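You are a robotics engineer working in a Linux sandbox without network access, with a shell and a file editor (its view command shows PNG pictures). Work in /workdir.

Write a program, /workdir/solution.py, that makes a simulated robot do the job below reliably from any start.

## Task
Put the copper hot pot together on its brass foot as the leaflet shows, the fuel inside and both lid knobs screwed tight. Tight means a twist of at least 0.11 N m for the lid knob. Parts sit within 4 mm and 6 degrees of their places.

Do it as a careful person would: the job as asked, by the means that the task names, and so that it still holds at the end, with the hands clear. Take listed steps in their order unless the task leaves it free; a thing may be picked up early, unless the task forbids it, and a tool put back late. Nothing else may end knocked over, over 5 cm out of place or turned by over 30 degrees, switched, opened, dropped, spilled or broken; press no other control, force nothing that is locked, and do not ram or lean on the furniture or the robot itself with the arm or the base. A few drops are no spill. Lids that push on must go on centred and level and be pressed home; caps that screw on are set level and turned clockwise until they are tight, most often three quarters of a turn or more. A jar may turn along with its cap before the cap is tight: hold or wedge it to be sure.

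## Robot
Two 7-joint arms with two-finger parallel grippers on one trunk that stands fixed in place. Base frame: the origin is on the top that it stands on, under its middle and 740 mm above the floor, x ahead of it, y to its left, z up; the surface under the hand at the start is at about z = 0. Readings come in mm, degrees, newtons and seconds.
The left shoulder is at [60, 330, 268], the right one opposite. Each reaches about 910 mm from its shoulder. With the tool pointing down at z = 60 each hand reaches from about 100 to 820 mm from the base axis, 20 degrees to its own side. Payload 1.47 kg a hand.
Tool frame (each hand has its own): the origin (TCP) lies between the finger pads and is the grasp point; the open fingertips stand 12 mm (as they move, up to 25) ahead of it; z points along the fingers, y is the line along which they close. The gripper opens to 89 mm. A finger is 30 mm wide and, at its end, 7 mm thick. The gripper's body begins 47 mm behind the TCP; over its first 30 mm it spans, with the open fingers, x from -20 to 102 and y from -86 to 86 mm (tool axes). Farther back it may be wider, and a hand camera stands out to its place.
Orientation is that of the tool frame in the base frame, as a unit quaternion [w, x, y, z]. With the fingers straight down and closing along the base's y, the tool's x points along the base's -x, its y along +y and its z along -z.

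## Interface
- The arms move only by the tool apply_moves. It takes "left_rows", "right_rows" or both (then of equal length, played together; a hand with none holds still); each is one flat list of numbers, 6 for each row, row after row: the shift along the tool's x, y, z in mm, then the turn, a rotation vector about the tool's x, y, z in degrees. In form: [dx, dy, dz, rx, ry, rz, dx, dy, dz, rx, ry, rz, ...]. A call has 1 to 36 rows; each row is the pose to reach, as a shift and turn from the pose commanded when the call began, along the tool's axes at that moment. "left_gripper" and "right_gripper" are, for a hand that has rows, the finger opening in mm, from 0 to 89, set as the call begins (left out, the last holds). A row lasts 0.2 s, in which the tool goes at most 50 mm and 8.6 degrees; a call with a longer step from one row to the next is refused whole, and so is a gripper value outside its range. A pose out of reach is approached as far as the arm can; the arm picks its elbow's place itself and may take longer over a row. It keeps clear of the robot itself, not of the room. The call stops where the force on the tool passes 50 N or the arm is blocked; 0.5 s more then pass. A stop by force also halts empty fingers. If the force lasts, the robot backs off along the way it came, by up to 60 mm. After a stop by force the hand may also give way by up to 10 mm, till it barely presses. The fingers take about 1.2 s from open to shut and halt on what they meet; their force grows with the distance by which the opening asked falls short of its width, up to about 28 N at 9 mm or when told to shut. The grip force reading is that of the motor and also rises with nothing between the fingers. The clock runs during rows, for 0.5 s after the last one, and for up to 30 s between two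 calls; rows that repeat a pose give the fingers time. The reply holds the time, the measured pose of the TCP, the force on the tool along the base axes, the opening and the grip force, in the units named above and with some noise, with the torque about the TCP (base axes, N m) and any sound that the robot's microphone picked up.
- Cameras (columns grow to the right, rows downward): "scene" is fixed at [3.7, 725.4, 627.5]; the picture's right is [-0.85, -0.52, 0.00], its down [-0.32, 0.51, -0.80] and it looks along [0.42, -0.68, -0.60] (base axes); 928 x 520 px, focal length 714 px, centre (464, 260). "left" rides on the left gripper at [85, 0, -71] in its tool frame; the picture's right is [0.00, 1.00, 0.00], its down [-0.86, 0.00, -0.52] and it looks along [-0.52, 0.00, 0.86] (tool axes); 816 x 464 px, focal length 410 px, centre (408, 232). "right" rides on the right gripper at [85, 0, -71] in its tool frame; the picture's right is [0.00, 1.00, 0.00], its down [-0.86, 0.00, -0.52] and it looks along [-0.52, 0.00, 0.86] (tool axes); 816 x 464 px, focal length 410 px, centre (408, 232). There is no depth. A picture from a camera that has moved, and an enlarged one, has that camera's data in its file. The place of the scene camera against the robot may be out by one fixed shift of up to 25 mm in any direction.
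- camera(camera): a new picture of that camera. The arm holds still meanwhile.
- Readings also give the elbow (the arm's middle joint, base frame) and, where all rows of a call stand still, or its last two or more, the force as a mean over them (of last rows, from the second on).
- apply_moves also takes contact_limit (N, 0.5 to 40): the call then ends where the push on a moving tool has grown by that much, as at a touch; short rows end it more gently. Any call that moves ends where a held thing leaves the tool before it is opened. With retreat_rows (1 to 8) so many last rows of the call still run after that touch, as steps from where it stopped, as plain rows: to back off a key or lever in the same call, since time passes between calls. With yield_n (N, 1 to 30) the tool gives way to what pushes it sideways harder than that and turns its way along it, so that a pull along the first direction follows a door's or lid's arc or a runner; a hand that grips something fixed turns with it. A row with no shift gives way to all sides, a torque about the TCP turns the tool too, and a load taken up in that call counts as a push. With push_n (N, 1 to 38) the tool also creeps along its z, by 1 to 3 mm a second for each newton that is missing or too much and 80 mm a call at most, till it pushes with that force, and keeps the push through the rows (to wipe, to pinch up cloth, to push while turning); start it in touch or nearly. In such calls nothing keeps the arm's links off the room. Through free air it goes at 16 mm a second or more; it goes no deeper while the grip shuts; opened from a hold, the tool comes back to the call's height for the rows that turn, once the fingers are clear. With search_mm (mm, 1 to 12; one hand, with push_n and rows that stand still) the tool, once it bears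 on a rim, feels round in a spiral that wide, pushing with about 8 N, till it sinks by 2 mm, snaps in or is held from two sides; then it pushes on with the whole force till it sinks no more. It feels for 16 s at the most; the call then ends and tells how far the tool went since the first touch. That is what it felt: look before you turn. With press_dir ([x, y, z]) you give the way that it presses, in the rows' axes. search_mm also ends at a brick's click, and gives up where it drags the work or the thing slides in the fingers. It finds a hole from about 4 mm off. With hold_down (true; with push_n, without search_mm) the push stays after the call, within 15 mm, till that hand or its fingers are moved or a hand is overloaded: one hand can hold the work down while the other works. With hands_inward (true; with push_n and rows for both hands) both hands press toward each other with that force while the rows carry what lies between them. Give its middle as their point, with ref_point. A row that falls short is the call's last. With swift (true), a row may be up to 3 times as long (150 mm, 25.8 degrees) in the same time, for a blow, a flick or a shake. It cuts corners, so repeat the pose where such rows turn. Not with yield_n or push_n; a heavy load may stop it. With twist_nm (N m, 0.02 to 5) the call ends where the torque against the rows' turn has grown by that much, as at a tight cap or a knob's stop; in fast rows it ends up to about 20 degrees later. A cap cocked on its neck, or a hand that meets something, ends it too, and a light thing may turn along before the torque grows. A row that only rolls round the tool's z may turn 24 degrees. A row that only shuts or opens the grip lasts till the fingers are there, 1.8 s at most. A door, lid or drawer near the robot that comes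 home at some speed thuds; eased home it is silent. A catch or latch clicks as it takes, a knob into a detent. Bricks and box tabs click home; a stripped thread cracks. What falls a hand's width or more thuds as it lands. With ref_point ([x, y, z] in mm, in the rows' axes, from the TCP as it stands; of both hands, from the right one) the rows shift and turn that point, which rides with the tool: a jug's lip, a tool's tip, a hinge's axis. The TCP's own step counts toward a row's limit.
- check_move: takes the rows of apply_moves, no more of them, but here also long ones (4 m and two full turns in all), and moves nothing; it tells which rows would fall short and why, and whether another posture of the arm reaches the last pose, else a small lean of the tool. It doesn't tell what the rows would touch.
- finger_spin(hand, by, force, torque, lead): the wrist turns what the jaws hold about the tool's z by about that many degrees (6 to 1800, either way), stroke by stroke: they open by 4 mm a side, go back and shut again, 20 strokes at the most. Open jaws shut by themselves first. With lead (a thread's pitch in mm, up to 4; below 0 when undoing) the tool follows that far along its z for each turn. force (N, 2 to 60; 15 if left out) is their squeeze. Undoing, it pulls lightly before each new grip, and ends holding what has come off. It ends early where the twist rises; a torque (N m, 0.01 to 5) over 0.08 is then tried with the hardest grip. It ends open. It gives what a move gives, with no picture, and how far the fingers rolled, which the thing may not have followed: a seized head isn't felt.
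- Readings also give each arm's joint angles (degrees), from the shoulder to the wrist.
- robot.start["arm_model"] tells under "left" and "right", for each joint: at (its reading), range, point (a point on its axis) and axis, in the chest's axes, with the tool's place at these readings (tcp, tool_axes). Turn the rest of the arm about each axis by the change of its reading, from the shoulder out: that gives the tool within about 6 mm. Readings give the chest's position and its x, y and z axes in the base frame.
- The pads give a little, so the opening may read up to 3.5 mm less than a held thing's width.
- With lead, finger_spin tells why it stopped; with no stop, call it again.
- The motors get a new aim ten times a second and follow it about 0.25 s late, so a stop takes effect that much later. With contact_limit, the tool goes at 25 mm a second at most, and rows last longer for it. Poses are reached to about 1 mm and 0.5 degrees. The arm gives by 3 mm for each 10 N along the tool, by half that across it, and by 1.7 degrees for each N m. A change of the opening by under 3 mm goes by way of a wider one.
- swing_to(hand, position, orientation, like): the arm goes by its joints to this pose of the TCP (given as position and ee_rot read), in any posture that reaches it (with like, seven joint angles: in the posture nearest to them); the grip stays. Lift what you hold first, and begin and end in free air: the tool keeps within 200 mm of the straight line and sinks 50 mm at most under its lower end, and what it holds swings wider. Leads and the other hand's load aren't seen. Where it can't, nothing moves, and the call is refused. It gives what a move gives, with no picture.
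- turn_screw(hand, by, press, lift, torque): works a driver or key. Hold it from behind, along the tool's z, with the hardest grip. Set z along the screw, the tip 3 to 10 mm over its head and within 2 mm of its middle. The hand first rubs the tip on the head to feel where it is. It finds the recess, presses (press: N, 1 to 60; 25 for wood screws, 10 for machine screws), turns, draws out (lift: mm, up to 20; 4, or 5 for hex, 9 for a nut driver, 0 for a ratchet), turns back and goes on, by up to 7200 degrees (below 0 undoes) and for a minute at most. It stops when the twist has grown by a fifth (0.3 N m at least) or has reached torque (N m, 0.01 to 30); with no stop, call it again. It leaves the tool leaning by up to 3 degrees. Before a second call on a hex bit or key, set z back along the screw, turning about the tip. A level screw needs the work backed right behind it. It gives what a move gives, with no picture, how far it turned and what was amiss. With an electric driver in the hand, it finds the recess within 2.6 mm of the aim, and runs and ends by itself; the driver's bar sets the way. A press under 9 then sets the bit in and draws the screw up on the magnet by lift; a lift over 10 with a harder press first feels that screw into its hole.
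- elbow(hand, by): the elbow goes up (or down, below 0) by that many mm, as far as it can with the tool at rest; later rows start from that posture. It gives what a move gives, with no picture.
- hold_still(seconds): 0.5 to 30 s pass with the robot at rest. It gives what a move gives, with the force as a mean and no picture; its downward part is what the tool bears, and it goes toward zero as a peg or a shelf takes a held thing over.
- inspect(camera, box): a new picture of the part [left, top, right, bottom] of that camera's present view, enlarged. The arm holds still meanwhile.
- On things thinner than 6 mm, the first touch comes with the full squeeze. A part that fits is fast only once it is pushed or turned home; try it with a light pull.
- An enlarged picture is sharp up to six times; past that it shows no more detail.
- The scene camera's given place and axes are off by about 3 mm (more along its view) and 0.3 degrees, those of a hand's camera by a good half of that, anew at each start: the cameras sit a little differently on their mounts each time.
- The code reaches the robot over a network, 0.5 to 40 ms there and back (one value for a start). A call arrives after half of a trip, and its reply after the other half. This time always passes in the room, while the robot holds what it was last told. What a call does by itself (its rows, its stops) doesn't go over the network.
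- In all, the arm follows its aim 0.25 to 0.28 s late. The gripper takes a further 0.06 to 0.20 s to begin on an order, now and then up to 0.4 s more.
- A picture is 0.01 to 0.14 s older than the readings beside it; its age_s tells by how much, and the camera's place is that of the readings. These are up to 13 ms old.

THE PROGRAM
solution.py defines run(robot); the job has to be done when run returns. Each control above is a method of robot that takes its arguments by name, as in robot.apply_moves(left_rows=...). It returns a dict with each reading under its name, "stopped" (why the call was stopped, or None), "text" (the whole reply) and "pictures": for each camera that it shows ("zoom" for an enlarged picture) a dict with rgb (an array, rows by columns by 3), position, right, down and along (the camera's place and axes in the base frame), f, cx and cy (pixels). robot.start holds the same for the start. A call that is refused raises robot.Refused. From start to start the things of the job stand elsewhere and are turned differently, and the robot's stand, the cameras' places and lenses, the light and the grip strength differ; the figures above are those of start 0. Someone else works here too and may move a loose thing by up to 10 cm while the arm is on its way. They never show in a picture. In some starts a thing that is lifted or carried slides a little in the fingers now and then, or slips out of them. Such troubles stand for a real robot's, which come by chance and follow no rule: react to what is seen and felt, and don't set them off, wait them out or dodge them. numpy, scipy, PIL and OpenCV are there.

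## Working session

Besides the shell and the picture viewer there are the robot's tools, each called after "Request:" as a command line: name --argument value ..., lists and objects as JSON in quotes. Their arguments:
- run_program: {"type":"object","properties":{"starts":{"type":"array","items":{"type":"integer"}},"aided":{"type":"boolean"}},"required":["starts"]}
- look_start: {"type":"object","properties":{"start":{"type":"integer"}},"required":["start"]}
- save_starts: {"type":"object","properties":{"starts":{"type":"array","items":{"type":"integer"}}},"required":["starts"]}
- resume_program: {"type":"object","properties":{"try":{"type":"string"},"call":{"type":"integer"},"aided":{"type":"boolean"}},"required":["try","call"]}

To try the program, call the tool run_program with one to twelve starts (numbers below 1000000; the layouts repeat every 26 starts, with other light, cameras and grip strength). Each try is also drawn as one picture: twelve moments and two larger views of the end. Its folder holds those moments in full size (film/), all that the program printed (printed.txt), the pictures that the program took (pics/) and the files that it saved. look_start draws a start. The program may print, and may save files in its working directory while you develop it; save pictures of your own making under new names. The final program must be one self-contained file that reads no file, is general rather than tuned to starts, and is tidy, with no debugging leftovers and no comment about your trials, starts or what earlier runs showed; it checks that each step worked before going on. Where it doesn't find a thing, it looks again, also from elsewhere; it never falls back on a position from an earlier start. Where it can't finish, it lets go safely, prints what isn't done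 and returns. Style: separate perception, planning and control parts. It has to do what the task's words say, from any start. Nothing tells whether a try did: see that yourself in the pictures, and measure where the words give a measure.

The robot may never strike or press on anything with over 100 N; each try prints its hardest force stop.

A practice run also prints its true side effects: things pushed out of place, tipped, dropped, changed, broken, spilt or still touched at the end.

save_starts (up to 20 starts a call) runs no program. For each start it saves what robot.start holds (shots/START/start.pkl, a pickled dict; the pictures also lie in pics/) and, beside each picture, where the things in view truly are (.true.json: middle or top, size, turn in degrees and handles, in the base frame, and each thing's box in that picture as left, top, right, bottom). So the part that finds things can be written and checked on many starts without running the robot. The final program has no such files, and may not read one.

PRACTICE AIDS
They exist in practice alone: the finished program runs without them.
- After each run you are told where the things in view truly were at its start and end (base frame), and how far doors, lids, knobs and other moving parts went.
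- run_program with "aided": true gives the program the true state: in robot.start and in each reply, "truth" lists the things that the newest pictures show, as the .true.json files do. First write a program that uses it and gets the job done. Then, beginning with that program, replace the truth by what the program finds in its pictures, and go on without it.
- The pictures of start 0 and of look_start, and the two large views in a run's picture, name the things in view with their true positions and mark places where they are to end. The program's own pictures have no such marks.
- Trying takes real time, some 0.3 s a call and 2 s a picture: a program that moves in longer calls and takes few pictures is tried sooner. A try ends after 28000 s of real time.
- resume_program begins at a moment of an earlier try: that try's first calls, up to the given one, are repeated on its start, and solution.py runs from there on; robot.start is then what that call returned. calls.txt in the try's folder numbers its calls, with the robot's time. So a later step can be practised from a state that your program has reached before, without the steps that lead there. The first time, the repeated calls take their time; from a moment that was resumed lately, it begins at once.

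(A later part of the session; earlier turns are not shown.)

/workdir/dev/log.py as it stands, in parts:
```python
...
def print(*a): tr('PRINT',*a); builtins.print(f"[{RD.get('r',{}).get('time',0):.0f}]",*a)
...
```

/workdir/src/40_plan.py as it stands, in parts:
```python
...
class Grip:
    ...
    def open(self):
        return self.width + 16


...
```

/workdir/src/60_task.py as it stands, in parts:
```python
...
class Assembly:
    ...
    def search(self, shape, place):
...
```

```bash
cd /workdir && sed -n 1,330p src/60_task.py
```

```text
# ======================================================================================
# Control: the job
# ======================================================================================

SEEN = 0.6                  # least support of a fit that is believed
TIGHT = 0.17                # the twist that a knob is given; 0.11 is asked
THREAD = 900.0              # a knob runs freely for at least this many degrees
ATTEMPTS = 6


class Unfinished(Exception):
    """The job cannot go on."""


@dataclass
class Transfer:
    """One way to take a part from where it is to where it goes."""
    cost: float
    arm: Arm
    yaw: float
    lean: float
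    final_yaw: float
    target: np.ndarray
    stroke: float = 0.0     # how far the hand can turn clockwise there


@dataclass
class Load:
    """A part in a hand; held is its pose in the tool frame."""
    arm: Arm
    shape: Shape
    held: Pose

    @property
    def body(self):
        return Body(self.shape, self.arm.tool @ self.held)

    def tool_for(self, pose):
        return pose @ self.held.inverse()


class Assembly:
    def __init__(self, robot):
        readings = dict(robot.start)
        self.arms = [Arm(robot, name, readings) for name in ("right", "left")]
        self.room = Room()
        self.loose = []         # parts that are still to be fitted, where they were last seen
        self.built = []         # the pot so far, from the foot up
        self.load = None

    # ---- what is where ---------------------------------------------------------------

    def part(self, shape):
        return next(body for body in self.built if body.shape is shape)

    def others(self, body=None):
        return [other for other in self.loose + self.built if other is not body]

    def near(self, body):
        return [other for other in self.others(body) if level_distance(other.pose.p, body.pose.p) < 200]

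    def cost(self, arm, pose, opening, bodies):
        return strain(arm.shoulder, pose) + self.room.risk(pose, hand_points(opening), bodies)

    def view_cost(self, arm, pose):
        wrist = wrap(tool_yaw(pose) - azimuth(pose.p - arm.shoulder))
        return self.cost(arm, pose, MAX_OPENING, self.others()) + 0.002 * abs(wrist - arm.wrist)

    # ---- getting about ---------------------------------------------------------------

    def use(self, arm):
        for other in self.arms:
            if other is not arm and not other.parked:
                self.park(other)

    def park(self, arm):
        bearing = 60 * arm.side
        wrist = np.clip(arm.wrist, -100, 100)
        self.travel(arm, Pose([*(arm.shoulder + 330 * heading(bearing))[:2], 330], tool_down(bearing + wrist)))
        arm.parked = True

    def travel(self, arm, goal):
        """Go there over everything in the way; an empty hand opens once it has risen."""
        if self.load and self.load.arm is arm:
            points = np.concatenate([hand_points(GRIPS[self.load.shape].width), self.load.held(underside(self.load.shape))])
            arm.move(low_route(arm.shoulder, arm.aim, goal, arm.wrist, self.room, points, self.others()))
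        else:
            arm.move(route(arm.shoulder, arm.aim, goal, arm.wrist, self.room, hand_points(MAX_OPENING), self.others()), MAX_OPENING)

    def go_and_see(self, arm, body, yaws=YAWS):
        self.use(arm)
        self.travel(arm, min((close_view(body, yaw) for yaw in yaws), key=lambda pose: self.view_cost(arm, pose)))
        return arm.look_at(body, 25)

    def best_arm(self, *points):
        """The arm that reaches all of these places with most ease."""
        def effort(arm):
            poses = [Pose(point + 60 * UP, tool_down(azimuth(point - arm.shoulder))) for point in points]
            return sum(strain(arm.shoulder, pose) for pose in poses) + 0.2 * arm.parked
        return min(self.arms, key=effort)

    # ---- finding things --------------------------------------------------------------

    def scan(self, arm, radius, bearing):
        yaw = bearing + 90 * arm.side
        self.travel(arm, Pose([*(arm.shoulder + radius * heading(bearing))[:2], 400], tool_down(yaw)))
        return arm.look()

    def survey(self, radius=350.0, shift=0.0):
        """Wide pictures of the whole table, taken by each arm as it swings outward."""
        views = []
        for arm in self.arms:
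            for bearing in np.arange(-30, 100 if arm.side > 0 else 20, 40):
                views.append(self.scan(arm, radius, (bearing + shift) * arm.side))
            if arm.side < 0:
                self.park(arm)
        return views

    def take_stock(self):
        """Find all the parts, the surest first so that no place is given to two of them."""
        views = self.survey()
        wanted = [FOOT] + [step.shape for step in STEPS]
        found = [(merit, shape, pose) for shape in dict.fromkeys(wanted) for merit, pose in find_candidates(views, shape)]
        for merit, shape, pose in sorted(found, key=lambda entry: -entry[0]):
            body = Body(shape, pose)
            if merit > 0.2 and shape in wanted and not any(body.overlaps(other) for other in self.loose):
                wanted.remove(shape)
                self.loose.append(body)
        bases = [Body(ARM_BASE, upright([*arm.shoulder[:2], 0])) for arm in self.arms]
        for view in views:
            self.room.carve(view, self.loose + bases)

    def search_views(self, place):
        """Ever more pictures: round the place where a part was, then of the whole table."""
        if place is not None:
            arm = self.best_arm(place)
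            self.use(arm)
            views = []
            for turn_by in (0, 80):
                poses = [viewpoint(place, 400, yaw) for yaw in YAWS if abs(wrap(yaw - tool_yaw(arm.aim))) >= turn_by]
                self.travel(arm, min(poses, key=lambda pose: self.view_cost(arm, pose)))
                views.append(arm.look())
                yield views
        for radius, shift in ((350, 0), (430, 15), (280, -10)):
            self.use(self.arms[0])
            yield self.survey(radius, shift)

    def examine(self, body, arm, yaws=YAWS):
        """Look closely at a part that stands on the table; True if it is there."""
        fit = fit_standing(self.go_and_see(arm, body, yaws), body.shape, body.pose, self.near(body), search=20)
        if fit.support >= SEEN:
            body.pose = fit.pose
        return fit.support >= SEEN

    def search(self, shape, place):
        ruled_out = []
        for views in self.search_views(place):
            for merit, pose in find_candidates(views, shape, self.others() + ruled_out)[:2]:
                body = Body(shape, pose)
                if merit > 0.15:
                    if self.examine(body, self.best_arm(pose.p)):
                        self.loose.append(body)
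                        return body
                    ruled_out.append(body)
        raise Unfinished(f"the {shape.name} is not to be found")

    def calibrate(self, arm):
        """Find the camera's true pose on the hand from three views of a wide part."""
        def views_of(body, yaw):
            point = body.pose(body.shape.height * UP)
            return [viewpoint(point, distance, yaw + turn_by) for turn_by, distance in ((-90, 225), (0, 300), (90, 225))]

        def cost(body, yaw):
            return sum(self.view_cost(arm, pose) for pose in views_of(body, yaw)) + 0.5 * (body.shape is not FOOT)

        wide = [body for body in self.loose + self.built[-3:] + self.built[:-3][::-1] if body.shape in (FOOT, BOWL, LID)]
        wide = [body for body in wide if not any(other.bottom > body.bottom + 30 and other.shape.radius > 70 for other in self.near(body))]
        body, yaw = min(((body, yaw) for body in wide for yaw in YAWS[::2]), key=lambda option: cost(*option))
        poses = views_of(body, yaw)
        self.use(arm)
        views, fits = [], []
        for pose in poses[::-1] if arm.wrist > 0 else poses:
            self.travel(arm, pose)
            views.append(arm.look_at(body, 20))
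            fits.append(fit_standing(views[-1], body.shape, body.pose, self.near(body), search=20))
            if fits[-1].support < SEEN:
                self.loose = [other for other in self.loose if other is not body]
                raise Setback(f"the {body.shape.name} is not where it was")
        mount, place, spread = fit_mount(views, body, [fit.pose for fit in fits], self.near(body), arm.mount)
        if spread > 0.3:
            raise Setback("the views for the camera's place do not agree")
        arm.mount, arm.calibrated = mount, True
        body.pose = Pose(place, body.pose.R)

    # ---- choosing how ----------------------------------------------------------------

    def transfers(self, body, targets, leans, wanted_yaw=None):
        """All ways to bring the part to one of the targets, the cheapest first."""
        shape, grip = body.shape, GRIPS[body.shape]
        others = self.others(body)
        options = []
        for arm, lean in product(self.arms, leans):
            def pick_cost(yaw):
                return (self.cost(arm, grasp_pose(shape, body.pose, yaw, lean), grip.open, others)
                        + 0.5 * self.view_cost(arm, close_view(body, yaw)))

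            @lru_cache(None)
            def place_cost(index, yaw):
                around = [other for other in others if other not in self.built or targets[index][2] == 0]
                return self.cost(arm, grasp_pose(shape, upright(targets[index]), yaw, lean), grip.open, around)

            for yaw in YAWS:
                cost = pick_cost(yaw) + 0.04 * abs(lean) + 0.3 * arm.parked
                finals = YAWS if wanted_yaw is None else yaw + wanted_yaw - body.pose.yaw + np.array([0, 180])
                for (index, target), final in product(enumerate(targets), finals):
                    twists = [wrap(a - azimuth(p - arm.shoulder)) for a, p in ((yaw, body.pose.p), (final, target))]
                    total = cost + place_cost(index, final) + 0.002 * abs(twists[0] - twists[1])
                    options.append(Transfer(total, arm, yaw, lean, final, target))
        return sorted(options, key=lambda option: option.cost)

    def strokes(self, arm, place, outward):
        """(cost, first yaw, sweep) of the turns that keep the fingers clear of the chimney."""
        options = []
        for first, sweep in ((40, 80), (40, 50), (10, 50), (40, 25), (-15, 25)):
            ends = [grasp_pose(KNOB, upright(place), outward + first - by) for by in (0, sweep)]
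            twists = [wrap(tool_yaw(pose) - azimuth(pose.p - arm.shoulder)) for pose in ends]
            if twists[0] > twists[1]:
                cost = sum(self.cost(arm, pose, GRIPS[KNOB].open, self.loose) for pose in ends)
                options.append((cost + 0.03 * (80 - sweep), outward + first, sweep))
        return options

    def knob_transfers(self, body, studs):
        """All ways to bring a knob to one of the studs, given as (place, outward azimuth)."""
        others = self.others(body)
        options = []
        for arm in self.arms:
            turns = [(place, *stroke) for place, outward in studs for stroke in self.strokes(arm, place, outward)]
            for yaw in YAWS:
                cost = (self.cost(arm, grasp_pose(KNOB, body.pose, yaw), GRIPS[KNOB].open, others)
                        + 0.5 * self.view_cost(arm, close_view(body, yaw)) + 0.3 * arm.parked)
                options += [Transfer(cost + more, arm, yaw, 0.0, first, place, sweep) for place, more, first, sweep in turns]
        return sorted(options, key=lambda option: option.cost)

    def best_stud_line(self):
        """The direction for the handles and studs that suits the arms that will screw the knobs on."""
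        middle = self.part(FOOT).pose.p + 115 * UP
        knobs = [body.pose.p for body in self.loose if body.shape is KNOB]
        arms = [self.best_arm(middle, *knobs[index:index + 1]) for index in (0, 1)]

        def cost(yaw):
            return sum(min((stroke[0] for stroke in self.strokes(arm, middle + STUD_CIRCLE * heading(side), side)), default=9)
                       for arm, side in zip(arms, (yaw, yaw + 180)))
        return min(YAWS, key=cost)

    def first_in_reach(self, body, options):
        """The first of the options that the arm can truly do, or None."""
        @lru_cache(None)
        def can_pick(arm, yaw, lean):
            grasp = grasp_pose(body.shape, body.pose, yaw, lean)
            return arm.can_reach([grasp.shifted(100 * UP), grasp.shifted(-2 * UP)])

        @lru_cache(None)
        def can_place(arm, target, yaw, lean, stroke):
            ends = [grasp_pose(body.shape, upright(np.subtract(target, 3 * UP)), yaw - by, lean) for by in (0, stroke)]
            return arm.can_reach([ends[0].shifted(100 * UP), *ends])

        for option in options:
            if option.cost > options[0].cost + 4 or can_pick.cache_info().misses + can_place.cache_info().misses > 40:
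                break
            self.use(option.arm)
            if can_pick(option.arm, option.yaw, option.lean) and can_place(
                    option.arm, tuple(option.target), option.final_yaw, option.lean, option.stroke):
                return option
        return None

    def plan(self, step, body, yaw_known):
        base = self.part(step.base)
        if step.shape is KNOB:
            studs = [(stud_place(base, side) + step.seat * UP, base.pose.yaw + side) for side in (0, 180)]
            screwed = [other.pose.p for other in self.built if other.shape is KNOB]
            studs = [stud for stud in studs if all(level_distance(stud[0], place) > 30 for place in screwed)]
            return self.first_in_reach(body, self.knob_transfers(body, studs))
        wanted_yaw = None
        if yaw_known:
            wanted_yaw = base.pose.yaw if step.shape is LID else self.best_stud_line()
        return self.first_in_reach(body, self.transfers(body, [base.pose.p + step.seat * UP], (0, 10, -10), wanted_yaw))

    # ---- taking and putting ----------------------------------------------------------

    def measure_yaw(self, arm, body, view=None):
        """Find the lid's studs or the bowl's handles; a handle shows well only from its own side."""
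        rod = STUD if body.shape is LID else HANDLE
        for _ in range(4):
            view = view or arm.look_at(body, 25)
            placed = fit_standing(view, body.shape, body.pose, self.near(body), search=3)
            fit = fit_yaw(view, Body(body.shape, placed.pose), rod, self.near(body))
            facing = abs(wrap(fit.pose.yaw - tool_yaw(view.tool), 180)) < 35
            if fit.support >= 0.5 and fit.points >= 20 and (facing or rod is STUD):
                body.pose = fit.pose
                return
            yaw = fit.pose.yaw if fit.support >= 0.4 and not facing else tool_yaw(view.tool) + 65
            view = self.go_and_see(arm, body, (yaw, yaw + 180))
        raise Setback(f"the fittings of the {body.shape.name} cannot be made out")

    def pick(self, body, transfer):
        arm, shape, grip = transfer.arm, body.shape, GRIPS[body.shape]
        above = (shape.height - grip.tips + 12) * UP
        hover = grasp_pose(shape, body.pose, transfer.yaw, transfer.lean).shifted(above)
        if np.linalg.norm(rotation_vector(arm.aim.R.T @ hover.R)) > 3 or level_distance(arm.aim.p, hover.p) > 90:
            self.travel(arm, hover.shifted(50 * UP))
        arm.line(hover, opening=grip.open)
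        fit = fit_standing(arm.look_at(body), shape, body.pose, self.near(body), search=5)
        if fit.support < SEEN:
            raise Setback(f"the {shape.name} is no longer under the hand")
        body.pose = fit.pose
        grasp = grasp_pose(shape, body.pose, transfer.yaw, transfer.lean)
        if level_distance(grasp.p, hover.p) > 2:
            arm.line(grasp.shifted(above))
        if arm.lower(grasp, gentle=0):
            raise Setback(f"the fingers met something on the way to the {shape.name}")
        arm.set_fingers(0)
        if abs(arm.opening - grip.width) > 3.5:
            raise Setback(f"the fingers closed to {arm.opening:.0f} mm on the {shape.name}")
        self.load = Load(arm, shape, arm.tool.inverse() @ body.pose.shifted(-arm.tool.R[:, 1] * (
            (body.pose.p - arm.tool.p) @ arm.tool.R[:, 1] + grip.offset)))
        self.loose.remove(body)
        arm.rise(CLEARANCE, step=8)

    def holding(self):
        return abs(self.load.arm.opening - GRIPS[self.load.shape].width) < 4.2
```

```bash
cd /workdir && sed -n 330,610p src/60_task.py; cat dev/log.py dev/v.py dev/env.py dev/res.py tv.sh
```

```text
        return abs(self.load.arm.opening - GRIPS[self.load.shape].width) < 4.2

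    def measure_load(self, view):
        """Where the part now sits in the fingers."""
        load = self.load
        fit = fit_held(view, load.shape, load.body.pose, swing=3)
        if fit.support < 0.8:
            wide = fit_held(view, load.shape, load.body.pose, search=9, swing=18)
            fit = wide if wide.support > fit.support + 0.05 else fit
        if fit.support < SEEN or not self.holding():
            raise Setback(f"the {load.shape.name} does not sit right in the fingers")
        if load.shape is LID:
            studs = fit_yaw(view, Body(LID, fit.pose), STUD, search=15)
            fit = studs if studs.support >= 0.5 and studs.points >= 20 else fit
        load.held = view.tool.inverse() @ fit.pose

    def remeasure(self, view, body):
        """Correct the place of a part of the pot, if enough of it is in sight."""
        fit = fit_standing(view, body.shape, body.pose, [self.load.body, *self.near(body)], search=3, slack=(2, 2, 0, 0, 0, 0))
        if fit.points >= 40 and fit.support >= SEEN:
            body.pose = fit.pose
        elif fit.points >= 100 and fit.support < 0.3:
            raise Setback(f"the {body.shape.name} is not where it was")

    def release(self):
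        load, self.load = self.load, None
        load.arm.set_fingers(load.arm.opening + 14)
        body = Body(load.shape, load.body.pose)
        load.arm.rise(load.shape.height - GRIPS[load.shape].tips + 10, step=12)
        return body

    def seat(self, step, yaw):
        """Lower the part in the hand onto its base till it bears there."""
        load, base = self.load, self.part(step.base)
        arm = load.arm
        top = max(body.pose.p[2] + body.shape.height for body in self.built)
        target = upright(base.pose.p + step.seat * UP, yaw)
        above = (top + 18 - target.p[2]) * UP
        self.travel(arm, load.tool_for(target.shifted(above)))
        for _ in range(3):
            view = arm.look_at(Body(load.shape, load.body.pose.shifted(-10 * UP)), 25)
            self.measure_load(view)
            self.remeasure(view, base)
            target = upright(base.pose.p + step.seat * UP, yaw)
            goal = load.tool_for(target)
            arm.line(goal.shifted(above))
            if step.shape is TABLET:
                fingertips = goal(hand_points(GRIPS[TABLET].width))[:, 2].min()
                if not arm.lower(goal.shifted((top + 1.5 - fingertips) * UP)) or load.body.pose.p[2] < top - 5:
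                    return
            elif arm.lower(goal.shifted(-3.5 * UP)) and self.holding() and abs(load.body.pose.p[2] - target.p[2]) < 2.2:
                return
            print(f"The {step.shape.name} stopped {load.body.pose.p[2] - target.p[2]:.1f} mm over its seat.")
            arm.line(goal.shifted(above), step=10)
        raise Setback(f"the {step.shape.name} does not go home")

    def put_down(self):
        """Stand the part in the hand on a free place of the mat."""
        load = self.load
        arm, body = load.arm, load.body
        places = self.room.free_places(load.shape, self.others())
        reach = np.linalg.norm((places - arm.shoulder)[:, :2], axis=1)
        way = np.linalg.norm((places - body.pose.p)[:, :2], axis=1) + 5 * np.maximum(abs(reach - 400) - 130, 0)
        goals = [load.tool_for(upright(place, body.pose.yaw + by)) for place in places[np.argsort(way)[:200:10]] for by in YAWS[::2]]
        goal = min(goals, key=lambda pose: self.view_cost(arm, pose))
        self.travel(arm, goal.shifted(30 * UP))
        arm.lower(goal.shifted(-4 * UP))
        self.loose.append(self.release())

    # ---- the knobs -------------------------------------------------------------------

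    def start_knob(self, transfer, yaw):
        """Push the knob in the hand over its stud, down to where the thread begins."""
        load, lid = self.load, self.part(LID)
        arm = load.arm
        side = min((0, 180), key=lambda side: level_distance(stud_place(lid, side), transfer.target))

        def over_stud(height):
            return load.tool_for(upright(stud_place(lid, side) + height * UP, yaw))

        self.travel(arm, over_stud(STUD_TIP + 13))
        for _ in range(4):
            self.remeasure(arm.look(), lid)
            view = arm.look(load.body.pose.p, 32)
            self.measure_load(view)
            stud = fit_yaw(view, lid, STUD, [load.body], search=4)
            if stud.support >= 0.5:
                lid.pose = stud.pose
            if (arm.tool.R @ load.held.axis)[2] < np.cos(np.radians(8)):
                raise Setback("the knob sits askew in the fingers")
            arm.settle(over_stud(STUD_TIP + 2), load.held.p, 0.4)
            arm.follow([arm.aim] * 12, push_n=6)
            if load.body.pose.p[2] - lid.pose.p[2] > STUD_TIP - 5.5:
                arm.follow([arm.aim] * 5, push_n=6, search_mm=2)
            if self.holding() and STUD_TIP - 11 < load.body.pose.p[2] - lid.pose.p[2] < STUD_TIP - 5.5:
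                return
            print(f"The knob stopped {load.body.pose.p[2] - lid.pose.p[2]:.1f} mm over the lid's underside.")
            arm.line(over_stud(STUD_TIP + 13), step=8)
        raise Setback("the knob does not go over its stud")

    def screw_knob(self, transfer):
        """Turn the knob clockwise, stroke by stroke, till it is tight."""
        arm, place = self.load.arm, self.load.body.pose.p
        first, sweep = transfer.final_yaw, transfer.stroke

        def turning(by, step):
            count = int(np.ceil(abs(by) / step))
            return [arm.aim.turned(turn(-by * share * UP), place) for share in np.arange(1, count + 1) / count]

        def left_to_turn():
            return wrap(tool_yaw(arm.tool) - first + sweep)

        turned = 0.0
        while turned < 2 * THREAD:
            stopped = arm.follow(turning(sweep, 7.5 if turned + sweep < THREAD else 3), push_n=2, twist_nm=0.07)
            while stopped and left_to_turn() > -3:
                twist = arm.twist()
                if twist >= TIGHT:
                    arm.follow(turning(-3.3, 1))        # the twist has pushed the lid off centre
                    return
                arm.follow(turning(np.clip((TIGHT + 0.02 - twist) / 0.015, 2, 5), 2.5))
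            turned += sweep
            arm.set_fingers(GRIPS[KNOB].width + 8)
            regrip = grasp_pose(KNOB, upright(place - 1.5 * UP), first)
            arm.move(line_path(arm.aim, regrip, turn_step=16), swift=True)
            arm.set_fingers(0)
            if not self.holding():
                raise Setback("the knob is gone from its stud")
        raise Setback("the knob does not come tight")

    # ---- the steps -------------------------------------------------------------------

    def check_fitted(self, arm, step, body):
        """Look at the part that was let go; True if it sits where it should."""
        base = self.part(step.base)
        view = self.go_and_see(arm, body, tool_yaw(arm.aim) + np.array([0, -30, 30]))
        if step.shape is KNOB:
            self.check_lid(arm.look(), base)
            side = min((0, 180), key=lambda side: level_distance(stud_place(base, side), body.pose.p))
            fit = fit_standing(view, KNOB, body.pose, self.near(body), search=6, slack=(5, 5, 1.5, 2, 2, 0))
            was = base.pose.yaw
            base.pose = upright(base.pose.p, azimuth(fit.pose.p - base.pose.p) - side)
            print(f"  lid {base.pose.p - self.part(FOOT).pose.p} turned {wrap(base.pose.yaw - was):.1f}, knob r {level_distance(fit.pose.p, base.pose.p):.1f} z {fit.pose.p[2] - base.pose.p[2]:.1f}")
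            body.pose = fit.pose
            return True
        else:
            place = base.pose.p + step.seat * UP
        fit = fit_standing(view, body.shape, upright(place, body.pose.yaw), self.near(body), search=6, slack=(5, 5, 1.5, 2, 2, 0))
        if fit.support < SEEN:
            return False
        off, high = level_distance(fit.pose.p, place), fit.pose.p[2] - place[2]
        level = fit_standing(view, body.shape, upright([*fit.pose.p[:2], place[2]], body.pose.yaw), self.near(body), 1.5, (2, 2, 0, 0, 0, 0))
        print(f"  {body.shape.name}: {off:.1f} mm off, {high:.1f} mm high, {fit.pose.tilt:.1f} degrees askew; {fit.support:.2f} {level.support:.2f}")
        body.pose = fit.pose
        if off > 3 or abs(high) > 2.5 or fit.pose.tilt > 4:
            return False
        body.pose = level.pose
        if step.shape in (BOWL, LID):
            self.measure_yaw(arm, body, view)
        return step.shape is not LID or abs(wrap(body.pose.yaw - base.pose.yaw, 180)) < 3

    def check_lid(self, view, lid):
        fit = fit_standing(view, LID, lid.pose, self.near(lid), search=6, slack=(5, 5, 0, 0, 0, 0))
        if fit.support >= SEEN:
            lid.pose = fit.pose

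    def fetch(self, step):
        """Find the step's part, look at it closely and choose how to take it."""
        foot = self.part(FOOT).pose.p
        known = sorted((body for body in self.loose if body.shape is step.shape), key=lambda body: -level_distance(body.pose.p, foot))
        body = known[0] if known else self.search(step.shape, None)
        for _ in range(3):
            transfer = self.plan(step, body, False)
            arm = transfer.arm if transfer else self.best_arm(body.pose.p)
            if not arm.calibrated:
                self.calibrate(arm)
            if not self.examine(body, arm, [transfer.yaw] if transfer else YAWS):
                print(f"The {step.shape.name} is not where it was.")
                self.loose.remove(body)
                body = self.search(step.shape, body.pose.p)
                continue
            if step.shape in (BOWL, LID):
                self.measure_yaw(arm, body)
                transfer = self.plan(step, body, True)
            if transfer:
                return body, transfer
            self.bring_nearer(body)
            body = self.loose[-1]
        raise Setback(f"the {step.shape.name} cannot be taken")

    def bring_nearer(self, body):
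        """Move a part that cannot go straight to the pot to a place from where it can."""
        arm = self.best_arm(self.part(FOOT).pose.p)
        places = self.room.free_places(body.shape, self.others())
        reach = np.linalg.norm((places - arm.shoulder)[:, :2], axis=1)
        way = np.linalg.norm(places - body.pose.p, axis=1) + 10 * np.maximum(abs(reach - 400) - 130, 0)
        transfer = self.first_in_reach(body, self.transfers(body, places[np.argsort(way)[:120:30]], (0, 15, -15, 30, -30, 42, -42)))
        if not transfer:
            raise Unfinished(f"the {body.shape.name} is out of reach")
        yaw = body.pose.yaw + transfer.final_yaw - transfer.yaw
        self.pick(body, transfer)
        goal = self.load.tool_for(upright(transfer.target, yaw))
        self.travel(transfer.arm, goal.shifted(30 * UP))
        self.measure_load(transfer.arm.look_at(self.load.body))
        transfer.arm.lower(self.load.tool_for(upright(transfer.target - 3.5 * UP, yaw)))
        self.loose.append(self.release())

    def attempt(self, step):
        body, transfer = self.fetch(step)
        yaw = body.pose.yaw + transfer.final_yaw - transfer.yaw
        self.pick(body, transfer)
        if step.shape is KNOB:
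            self.start_knob(transfer, yaw)
            self.screw_knob(transfer)
        else:
            self.seat(step, yaw)
        body = self.release()
        self.loose.append(body)
        if not self.check_fitted(transfer.arm, step, body):
            raise Setback(f"the {step.shape.name} does not sit right")
        self.loose.remove(body)
        self.built.append(body)

    def recover(self):
        """Free the hands after a setback."""
        if self.load and self.holding():
            self.put_down()
        elif self.load:
            self.loose.append(Body(self.load.shape, upright([*self.load.body.pose.p[:2], 0])))
            self.load = None
        for arm in self.arms:
            if not arm.parked:
                if arm.opening < 75 and arm.reading("finger_force") > 5:
                    arm.set_fingers(arm.opening + 14)
                arm.follow(line_path(arm.aim, arm.aim.shifted(max(0, min(60, 300 - arm.aim.p[2])) * UP), 15))

    def find_foot(self):
        feet = [body for body in self.loose if body.shape is FOOT]
        foot = feet[0] if feet else self.search(FOOT, None)
        arm = self.best_arm(foot.pose.p, *[body.pose.p for body in self.loose if body.shape is CUP])
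        if not arm.calibrated:
            self.calibrate(arm)
        self.loose.remove(foot)
        self.built.append(foot)

    def persist(self, action, name):
        for _ in range(ATTEMPTS):
            try:
                return action()
            except Setback as setback:
                print(f"Setback: {setback}.")
                self.recover()
        raise Unfinished(f"{name} failed {ATTEMPTS} times")

    def build(self):
        self.persist(self.take_stock, "the survey")
        self.persist(self.find_foot, "finding the foot")
        for step in STEPS:
            self.persist(lambda: self.attempt(step), f"fitting the {step.shape.name}")
            print(f"The {step.shape.name} is fitted.")


def run(robot):
    job = Assembly(robot)
    try:
        job.build()
        print("The hot pot is together.")
    except (Unfinished, Setback) as reason:
        left = ", ".join(step.shape.name for step in STEPS[max(len(job.built) - 1, 0):])
        print(f"Not done: {left}; {reason}.")
    for arm in job.arms:
        if not arm.parked:
            job.park(arm)


# ---- dev logging ----
import pickle,sys,traceback,time as _time,builtins
np.set_printoptions(precision=1,suppress=True,linewidth=200)
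LOG=[]; TR=open('trace.txt','w'); RD={}
def tr(*a):
    builtins.print(f"[{RD.get('r',{}).get('time',0):6.1f}]",*a,file=TR,flush=True)
def print(*a): tr('PRINT',*a); builtins.print(f"[{RD.get('r',{}).get('time',0):.0f}]",*a)
def caller(n=3): return '<'.join(f.name for f in traceback.extract_stack()[::-1][2:2+n])
_look=Arm.look
def look(self,*a,**k):
    v=_look(self,*a,**k); v.id=len(LOG)
    LOG.append((f"{v.id} {caller()}",cv2.imencode('.jpg',v.rgb,[1,97,cv2.IMWRITE_JPEG_SAMPLING_FACTOR,cv2.IMWRITE_JPEG_SAMPLING_FACTOR_444])[1],v.focal,v.centre,v.camera.p,v.camera.R,v.tool.p,v.tool.R,v.opening)); tr('look',LOG[-1][0]); return v
Arm.look=look
_call=Arm.call
def call(self,control,**k):
    RD['r']=self.readings
    r=_call(self,control,**k)
    if control=='apply_moves':
        o={a:b for a,b in k.items() if 'rows' not in a}
        tr('  mv',self.name[0],len(k[self.name+'_rows'])//6,o,'->',self.tool.p,f"yaw {tool_yaw(self.tool):.0f} J7 {self.wrist:.0f} w {self.opening}",'F',self.reading('ft_force'),'Tz',self.reading('wrist_torque')[2],r['stopped'] or '',r.get('sound') or '',caller(4))
    if control=='check_move' and 'fall short' in r['text']: tr('  check',self.name[0],r['text'][:200])
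    return r
Arm.call=call
FITS=[]
def wrapfit(name):
    f=globals()[name]
    def g(view,what,*a,**k):
        t=_time.process_time(); r=f(view,what,*a,**k); sh=getattr(what,'shape',what)
        guess=what.pose if isinstance(what,Body) else a[0]
        FITS.append((name,getattr(view,'id',-1),sh.name,guess.p,guess.R,r.pose.p,r.pose.R,r.support))
        tr(' ',name,getattr(view,'id',-1),sh.name,'guess',guess.p,'->',r.pose.p,f"yaw {r.pose.yaw:.1f} tilt {r.pose.tilt:.1f} sup {r.support:.2f} n {r.points} cpu {_time.process_time()-t:.1f}"); return r
    globals()[name]=g
for n in ('fit_standing','fit_held','fit_yaw'): wrapfit(n)
_plan=Assembly.first_in_reach
def first_in_reach(self,body,options):
    r=_plan(self,body,options)
    tr('plan',body.shape.name,body.pose.p,r and (r.arm.name,f"cost {r.cost:.2f} best {options[0].cost:.2f} yaw {r.yaw:.0f} lean {r.lean} final {r.final_yaw:.0f} stroke {r.stroke}",r.target)); return r
Assembly.first_in_reach=first_in_reach
_run=run
def run(robot):
    try: _run(robot)
    except Exception: print(traceback.format_exc())
    finally: pickle.dump((LOG,FITS),open('log.pkl','wb'))
# python3 dev/v.py run out cols scale ids... : logged views with the fits drawn in
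import sys; exec(open('/workdir/dev/env.py').read())
run,out,cols,scale=sys.argv[1],sys.argv[2],int(sys.argv[3]),float(sys.argv[4])
LOG,FITS=load(run); ims=[];tags=[]
for a in sys.argv[5:]:
    raw=a.endswith('r'); i=int(a.rstrip('r')); v=toview(LOG[i]); im=gam(v.rgb); t=LOG[i][0][:40]
    for f,col in zip([f for f in FITS if f[1]==i and not raw],[(0,255,255),(255,255,0),(255,0,255),(0,255,0),(255,255,255)]*3):
        sh=SH[f[2]]; pose=Pose(f[5],f[6]); t+=f' {f[7]:.2f}'
        if f[0]=='fit_yaw':
            rod=STUD if sh is LID else HANDLE
            pts=np.concatenate([(pose@upright([0,0,0],y))(rod.points) for y in (0,180)])
        else: pts=pose(visible_rims(v,sh,pose,[])[0][::2])
        overlay(v,pts,1,col,im,r=18)
    ims.append(im); tags.append(t)
mont(ims,out,cols,scale,tags)
import sys,time,glob,pickle; sys.path.insert(0,'/workdir/dev'); sys.path.insert(0,'/workdir')
from mont import mont
for f in sorted(glob.glob('/workdir/src/*.py')): exec(compile(open(f).read(),f,'exec'))
np.set_printoptions(precision=2,suppress=True,linewidth=160)
def gam(rgb,g=0.7): return (255*(rgb[:,:,::-1]/255.)**g).astype(np.uint8)
def load(run): return pickle.load(open(glob.glob(f'/workdir/runs/{run}/log.pkl')[0],'rb'))
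def toview(l):
    tag,rgb,f,c,cp,cR,tp,tR,w=l[:9]; tool=Pose(tp,tR)
    if rgb.ndim<3: rgb=cv2.imdecode(rgb,1)
    return View(dict(rgb=rgb,f=f,cx=c[0],cy=c[1]),tool.inverse()@Pose(cp,cR),tool,w)
def overlay(v,pts,k=1,col=(0,255,255),im=None,r=14):
    if im is None: im=cv2.resize(gam(v.rgb),None,fx=k,fy=k,interpolation=cv2.INTER_CUBIC)
    for u in v.project(np.asarray(pts).reshape(-1,3)):
        if abs(u).max()<5000: cv2.circle(im,tuple(int(x) for x in np.round((u*k-0.5)*16)),r,col,-1,cv2.LINE_AA,4)
    return im
def crop(im,v,p,k,half):
    u=(v.project(p)*k).astype(int); im=cv2.copyMakeBorder(im,2*half,2*half,2*half,2*half,cv2.BORDER_CONSTANT); u+=2*half
    return im[u[1]-half:u[1]+half,u[0]-half:u[0]+half]
SH={s.name:s for s in (FOOT,CUP,TABLET,STAND,BOWL,CHIMNEY,LID,KNOB,DAMPER)}


# ---- dev: resume support ----
import pickle
np.set_printoptions(precision=1,suppress=True,linewidth=200)
def resumed(robot):
    robot.start['pictures']={h:dict(rgb=np.zeros((464,816,3)),f=410.2,cx=408,cy=232) for h in ('left','right')}
    robot.start.setdefault('arm_model',{'left':{'point':[0,[60,330,0]],'axis':[[0,0,1]],'tool_axes':[0,0,[0,0,-1]]},'right':{'point':[0,[60,-330,0]],'axis':[[0,0,-1]],'tool_axes':[0,0,[0,0,-1]]}})
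    rd=dict(robot.start); return Arm(robot,'left',rd),Arm(robot,'right',rd)
def J(a): return f"{a.tool.p} J {a.reading('joint angles')} elbow {a.reading('elbow')}"
#!/bin/sh
# ./tv.sh run t0 t1
awk -F'[][]' -v a=$2 -v b=$3 '$2>=a && $2<=b' runs/$1/trace.txt | grep -v "follow<rest\|twist<" | sed 's/follow<//; s/_gripper//; s/; the commanded pose.*one//; s/<attempt.*//; s/the force on the tool changed by as much as was asked/TOUCH/; s/ cpu.*//; s/  */ /g' | cut -c1-${4:-190}
```

```bash
cd /workdir && python3 dev/v.py 016_start6 v/a.png 2 0.8 49r 50r 51r 53r && python3 dev/v.py 015_start0 v/b.png 2 0.8 42r 43r 44r 45r && ./tv.sh 016_start0 0 140 170 | grep -n "PRINT\|look\|left the tool" | head -60
```

```text
2:[ 8.0] look 0 scan<survey<take_stock
4:[ 11.1] look 1 scan<survey<take_stock
7:[ 21.2] look 2 scan<survey<take_stock
9:[ 24.1] look 3 scan<survey<take_stock
11:[ 27.2] look 4 scan<survey<take_stock
13:[ 30.3] look 5 scan<survey<take_stock
15:[ 44.9] look 6 look_at<calibrate<find_foot
18:[ 49.4] look 7 look_at<calibrate<find_foot
21:[ 53.9] look 8 look_at<calibrate<find_foot
25:[ 58.5] look 9 look_at<go_and_see<examine
28:[ 60.7] look 10 look_at<pick
33:[ 69.2] mv l 10 {} -> [187.6 58.5 65.5] yaw 225 J7 -78 w 0.0 F [0.4, -0.5, 0.1] Tz 0.0 stopped in row 10 (left hand): the held thing left the tool move<travel<seat
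34:[ 69.2] PRINT Setback: stopped in row 10 (left hand): the held thing left the tool.
39:[ 75.8] look 11 look_at<go_and_see<examine
41:[ 75.8] PRINT The fuel cup is not where it was.
43:[ 79.3] look 12 search_views<search<fetch
45:[ 82.9] look 13 look_at<go_and_see<examine
48:[ 87.3] look 14 search_views<search<fetch
51:[ 97.5] look 15 scan<survey<search_views
53:[ 100.5] look 16 scan<survey<search_views
56:[ 108.0] look 17 scan<survey<search_views
58:[ 110.9] look 18 scan<survey<search_views
60:[ 114.0] look 19 scan<survey<search_views
62:[ 116.9] look 20 scan<survey<search_views
64:[ 124.8] look 21 look_at<go_and_see<examine
67:[ 130.8] look 22 look_at<go_and_see<examine
```

View /workdir/v/a.png

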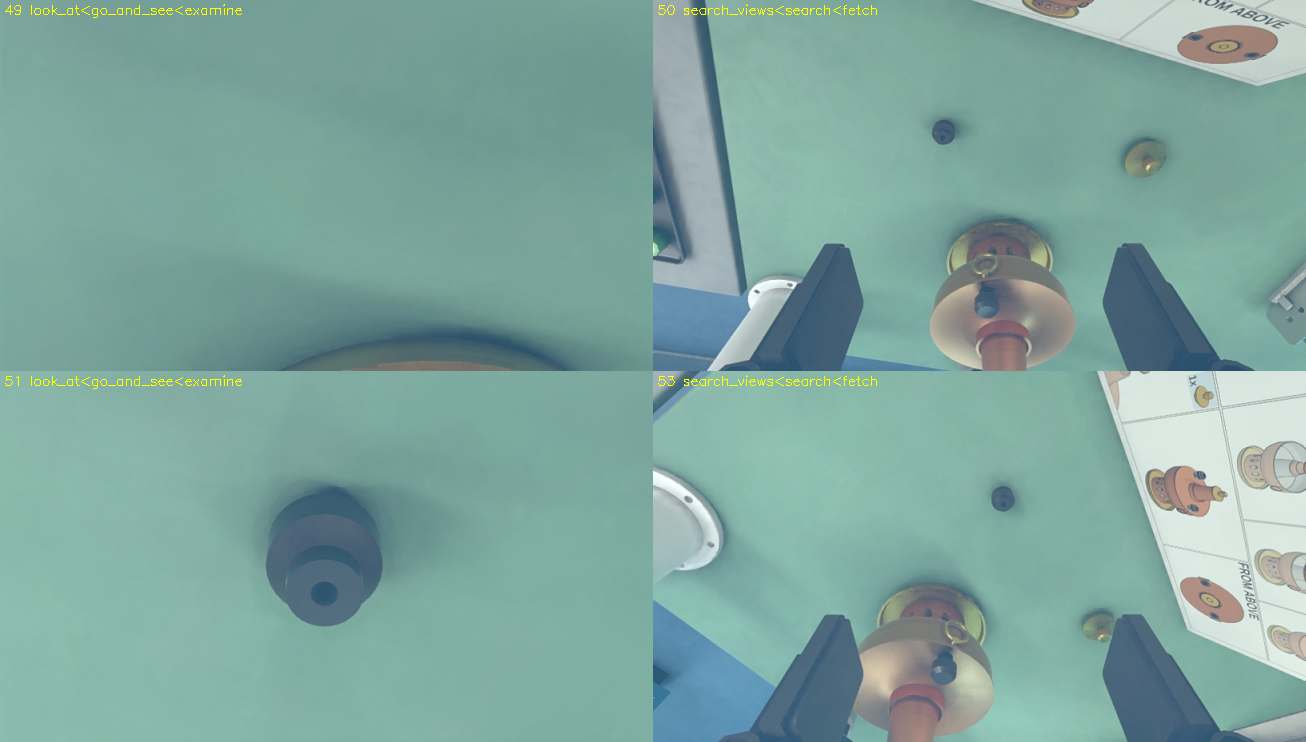

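View /workdir/v/b.png

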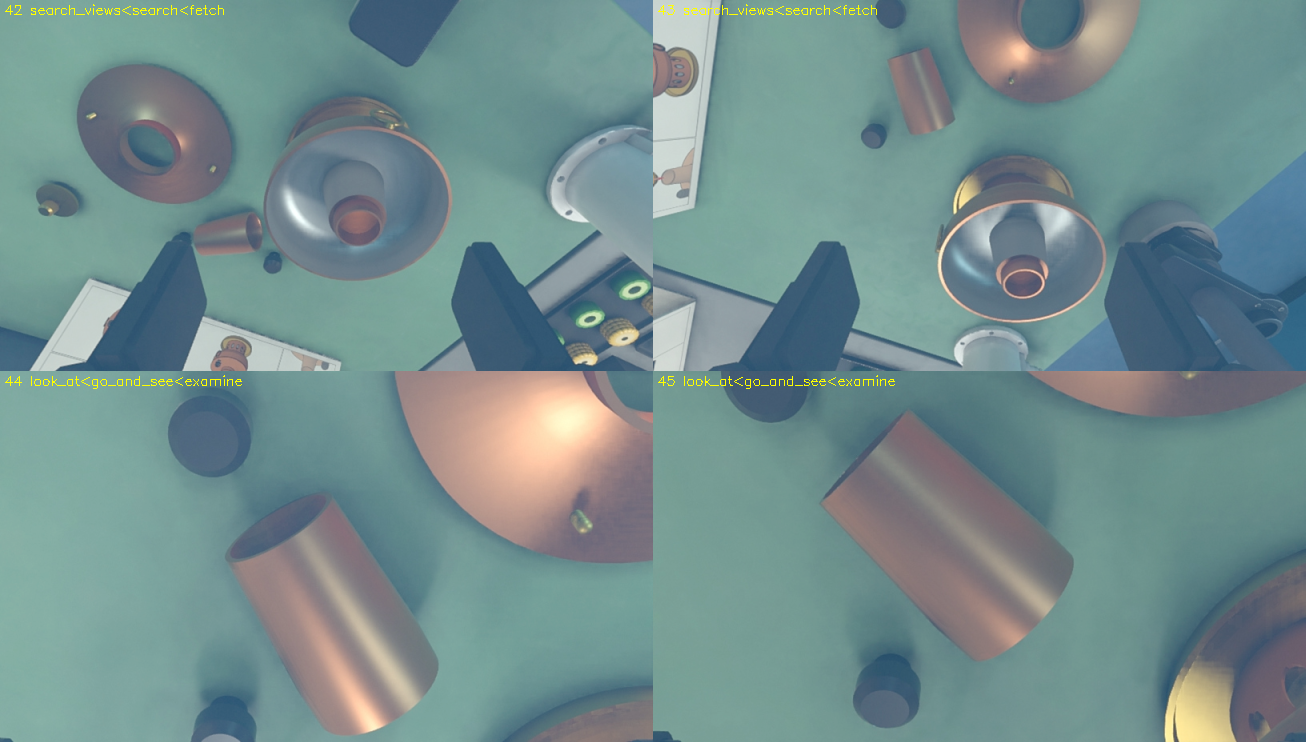

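```bash
cd /workdir && for r in runs/015_* runs/016_*; do echo "== $r"; grep "PRINT" $r/trace.txt | grep -v "is fitted\|mm off,\|  lid " | cut -c1-130 | sed 's/PRINT//' | head -14; grep "mv .*left the tool" $r/trace.txt | sed 's/F \[.*stopped in//; s/: the held thing left the tool//' | cut -c1-150; done
```

```text
== runs/015_start0
[ 111.2]  Setback: stopped in row 9 (left hand): the held thing left the tool; the commanded pose is now the measured one.
[ 117.7]  The vented stand is not where it was.
[ 134.8]  Setback: stopped in row 1 (left hand): the held thing left the tool; the commanded pose is now the measured one.
[ 199.7]  The copper chimney is not where it was.
[ 222.3]  Setback: stopped in row 7 (left hand): the held thing left the tool; the commanded pose is now the measured one.
[ 229.8]  The copper chimney is not where it was.
[ 338.7]  Not done: copper chimney, ring lid, lid knob, lid knob, brass damper; the copper chimney is not to be found.
[ 111.2]   mv l 13 {} -> [315.2 171.4 149.3] yaw 223 J7 -108 w 0.1  row 9 (left hand); the commanded pose is now the measured one  follow<move<travel<
[ 134.8]   mv l 11 {} -> [405.1 305.9  92.7] yaw 240 J7 -114 w 0.0  row 1 (left hand); the commanded pose is now the measured one  follow<move<travel<
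[ 222.3]   mv l 8 {} -> [236.9  54.9 223.8] yaw 186 J7 -133 w 0.0  row 7 (left hand); the commanded pose is now the measured one  follow<move<travel<s
== runs/015_start1
[ 353.7]  Setback: the lid knob does not sit right.
[ 530.0]  Setback: the ring lid is not where it was.
[ 551.4]  Setback: the ring lid is not where it was.
[ 572.9]  Setback: the ring lid is not where it was.
[ 593.4]  Setback: stopped in row 8 (left hand): the held thing left the tool; the commanded pose is now the measured one.
[ 600.3]  The lid knob is not where it was.
[ 619.7]  Setback: the ring lid is not where it was.
[ 641.4]  Setback: the ring lid is not where it was.
[ 650.3]  Not done: lid knob, brass damper; fitting the lid knob failed 6 times.
[ 593.4]   mv l 8 {} -> [316.9 357.2 191.2] yaw 109 J7 87 w 0.1  row 8 (left hand); the commanded pose is now the measured one  follow<move<travel<sta
== runs/015_start5
[  40.5]  Setback: the brass foot is not where it was.
[ 261.0]  Setback: the views for the camera's place do not agree.
[ 274.9]  Setback: the views for the camera's place do not agree.
[ 288.9]  Setback: the views for the camera's place do not agree.
[ 303.1]  Setback: the views for the camera's place do not agree.
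[ 317.0]  Setback: the views for the camera's place do not agree.
[ 331.1]  Setback: the views for the camera's place do not agree.
[ 332.6]  Not done: lid knob, lid knob, brass damper; fitting the lid knob failed 6 times.
== runs/016_start0
[  69.2]  Setback: stopped in row 10 (left hand): the held thing left the tool; the commanded pose is now the measured one.
[  75.8]  The fuel cup is not where it was.
[ 225.9]  Not done: fuel cup, fuel tablet, vented stand, copper bowl, copper chimney, ring lid, lid knob, lid knob, brass dam
[  69.2]   mv l 10 {} -> [187.6  58.5  65.5] yaw 225 J7 -78 w 0.0  row 10 (left hand); the commanded pose is now the measured one  follow<move<travel<
== runs/016_start10
[  71.2]  The fuel cup stopped 8.3 mm over its seat.
[  72.9]  Setback: the brass foot is not where it was.
[  94.8]  Setback: the brass foot is not where it was.
[ 116.5]  Setback: the brass foot is not where it was.
[ 138.3]  Setback: the brass foot is not where it was.
[ 160.0]  Setback: the brass foot is not where it was.
[ 182.1]  Setback: stopped in row 7 (left hand): the held thing left the tool; the commanded pose is now the measured one.
[ 184.6]  Not done: fuel cup, fuel tablet, vented stand, copper bowl, copper chimney, ring lid, lid knob, lid knob, brass dam
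[ 182.1]   mv l 7 {} -> [148.7  -0.2  66.6] yaw 210 J7 -76 w 0.0  row 7 (left hand); the commanded pose is now the measured one  follow<move<travel<se
== runs/016_start11
[  64.0]  Setback: stopped in row 2 (left hand): the held thing left the tool; the commanded pose is now the measured one.
[  79.5]  Setback: stopped in row 7 (left hand): the held thing left the tool; the commanded pose is now the measured one.
[  85.6]  The fuel cup is not where it was.
[ 147.9]  Setback: stopped in row 8 (left hand): the held thing left the tool; the commanded pose is now the measured one.
[ 154.2]  The vented stand is not where it was.
[ 230.6]  Setback: stopped in row 8 (left hand): the held thing left the tool; the commanded pose is now the measured one.
[ 237.6]  The copper chimney is not where it was.
[ 624.2]  Setback: stopped in row 8 (left hand): the held thing left the tool; the commanded pose is now the measured one.
[ 631.1]  The brass damper is not where it was.
[ 642.0]  Setback: the brass damper is no longer under the hand.
[ 646.9]  The brass damper is not where it was.
[ 676.5]  The hot pot is together.
[  64.0]   mv l 7 {} -> [438.4 367.8  50.1] yaw 45 J7 40 w 0.0  row 2 (left hand); the commanded pose is now the measured one  follow<move<travel<seat
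[  79.5]   mv l 7 {} -> [315.2 278.5  62.8] yaw 33 J7 40 w 0.0  row 7 (left hand); the commanded pose is now the measured one  follow<move<travel<seat
[ 147.9]   mv l 12 {} -> [384.8 349.1  93.5] yaw 52 J7 48 w 0.1  row 8 (left hand); the commanded pose is now the measured one  follow<move<travel<sea
[ 230.6]   mv l 13 {} -> [349.5 145.6 157.3] yaw 29 J7 56 w 0.2  row 8 (left hand); the commanded pose is now the measured one  follow<move<travel<sea
[ 624.2]   mv l 12 {} -> [363.1 181.9 181.6] yaw 262 J7 -69 w 0.0  row 8 (left hand); the commanded pose is now the measured one  follow<move<travel<s
== runs/016_start12
[ 565.1]  The hot pot is together.
== runs/016_start15
[  60.2]  Setback: the fuel cup is no longer under the hand.
[  65.1]  The fuel cup is not where it was.
[ 583.1]  The hot pot is together.
== runs/016_start2
[  72.3]  The fuel cup stopped 22.1 mm over its seat.
[  76.1]  The fuel cup stopped 23.1 mm over its seat.
[  79.9]  The fuel cup stopped 21.3 mm over its seat.
[  80.7]  Setback: the fuel cup does not go home.
[ 595.2]  The hot pot is together.
== runs/016_start20
[  60.1]  Setback: the fuel cup is no longer under the hand.
[  65.1]  The fuel cup is not where it was.
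[  89.0]  The fuel cup stopped 26.4 mm over its seat.
[  92.5]  The fuel cup stopped 26.4 mm over its seat.
[  95.8]  The fuel cup stopped 26.4 mm over its seat.
[  96.5]  Setback: the fuel cup does not go home.
[ 247.6]  The copper chimney stopped 0.2 mm over its seat.
[ 456.1]  Setback: stopped in row 23 (right hand): the force on the tool passed its limit at 54 N (the readings are from afte
[ 458.5]  Setback: stopped in row 4 (right hand): the force on the tool passed its limit at 50 N (the readings are from after
[ 460.9]  Setback: stopped in row 4 (right hand): the force on the tool passed its limit at 50 N (the readings are from after
[ 463.3]  Setback: stopped in row 4 (right hand): the force on the tool passed its limit at 50 N (the readings are from after
[ 465.6]  Setback: stopped in row 4 (right hand): the force on the tool passed its limit at 50 N (the readings are from after
[ 467.9]  Setback: stopped in row 4 (right hand): the force on the tool passed its limit at 50 N (the readings are from after
[ 468.6]  Not done: lid knob, brass damper; fitting the lid knob failed 6 times.
== runs/016_start4
[ 249.6]  Setback: the lid knob is no longer under the hand.
[ 254.0]  The lid knob is not where it was.
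[ 598.1]  The hot pot is together.
== runs/016_start6
[  72.7]  The fuel cup stopped 3.3 mm over its seat.
[ 124.6]  The vented stand stopped 5.0 mm over its seat.
[ 262.3]  Setback: stopped in row 10 (right hand): the held thing left the tool; the commanded pose is now the measured one.
[ 423.0]  The lid knob is not where it was.
[ 555.2]  Not done: lid knob, brass damper; the lid knob is not to be found.
[ 262.3]   mv r 11 {} -> [342.9 101.3 164.7] yaw 61 J7 5 w 0.0  row 10 (right hand); the commanded pose is now the measured one  follow<move<travel<st
== runs/016_start7
[ 190.7]  Setback: the arm fell short.
[ 585.7]  The hot pot is together.
== runs/016_start8
[ 568.5]  The hot pot is together.
== runs/016_start9
[ 525.3]  The hot pot is together.
```

```bash
cd /workdir
python3 dev/v.py 016_start20 v/a.png 2 0.8 0r 1r 2r 3r && python3 - <<'E'
import re,glob,collections,numpy as np
d=collections.defaultdict(list)
for f in glob.glob('/workdir/runs/016_*/trace.txt'):
    L=open(f).read().split('\n'); tag={}
    for l in L:
        m=re.search(r'look (\d+) (.*)',l)
        if m: tag[m[1]]=m[2]
        m=re.search(r'fit_standing (\d+) (.*?) guess.*sup ([\d.]+)',l)
        if m and 'examine' in tag[m[1]]: d[m[2]].append(float(m[3]))
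for k,v in d.items(): print(k,sorted(v))
E
```

```text
fuel cup [0.13, 0.16, 0.17, 0.19, 0.19, 0.19, 0.21, 0.22, 0.51, 0.53, 0.59, 0.93, 0.97, 0.97, 0.99, 0.99, 0.99, 0.99, 0.99, 0.99, 0.99, 1.0, 1.0, 1.0, 1.0, 1.0, 1.0, 1.0, 1.0, 1.0, 1.0, 1.0, 1.0, 1.0, 1.0, 1.0, 1.0]
fuel tablet [0.83, 0.85, 0.86, 0.86, 0.87, 0.89, 0.9, 0.9, 0.9, 0.92]
vented stand [0.1, 0.99, 0.99, 0.99, 1.0, 1.0, 1.0, 1.0, 1.0, 1.0, 1.0, 1.0, 1.0]
copper bowl [0.9, 0.91, 0.92, 0.94, 0.95, 0.95, 0.96, 0.97, 0.97, 0.98]
copper chimney [0.16, 0.98, 0.98, 0.98, 0.99, 0.99, 0.99, 0.99, 1.0, 1.0, 1.0, 1.0, 1.0]
ring lid [0.92, 0.94, 0.94, 0.96, 0.96, 0.97, 0.98, 0.98, 0.98, 0.99, 0.99]
lid knob [0.0, 0.0, 0.13, 0.16, 0.18, 0.47, 0.51, 0.53, 0.54, 0.89, 0.9, 0.91, 0.92, 0.92, 0.92, 0.92, 0.93, 0.93, 0.94, 0.94, 0.94, 0.94, 0.95, 0.96, 0.96, 0.96, 0.96, 0.97, 0.97, 0.98]
brass damper [0.08, 0.21, 0.93, 0.93, 0.94, 0.94, 0.94, 0.94, 0.94, 0.94, 0.95, 0.95, 0.95, 0.96]
```

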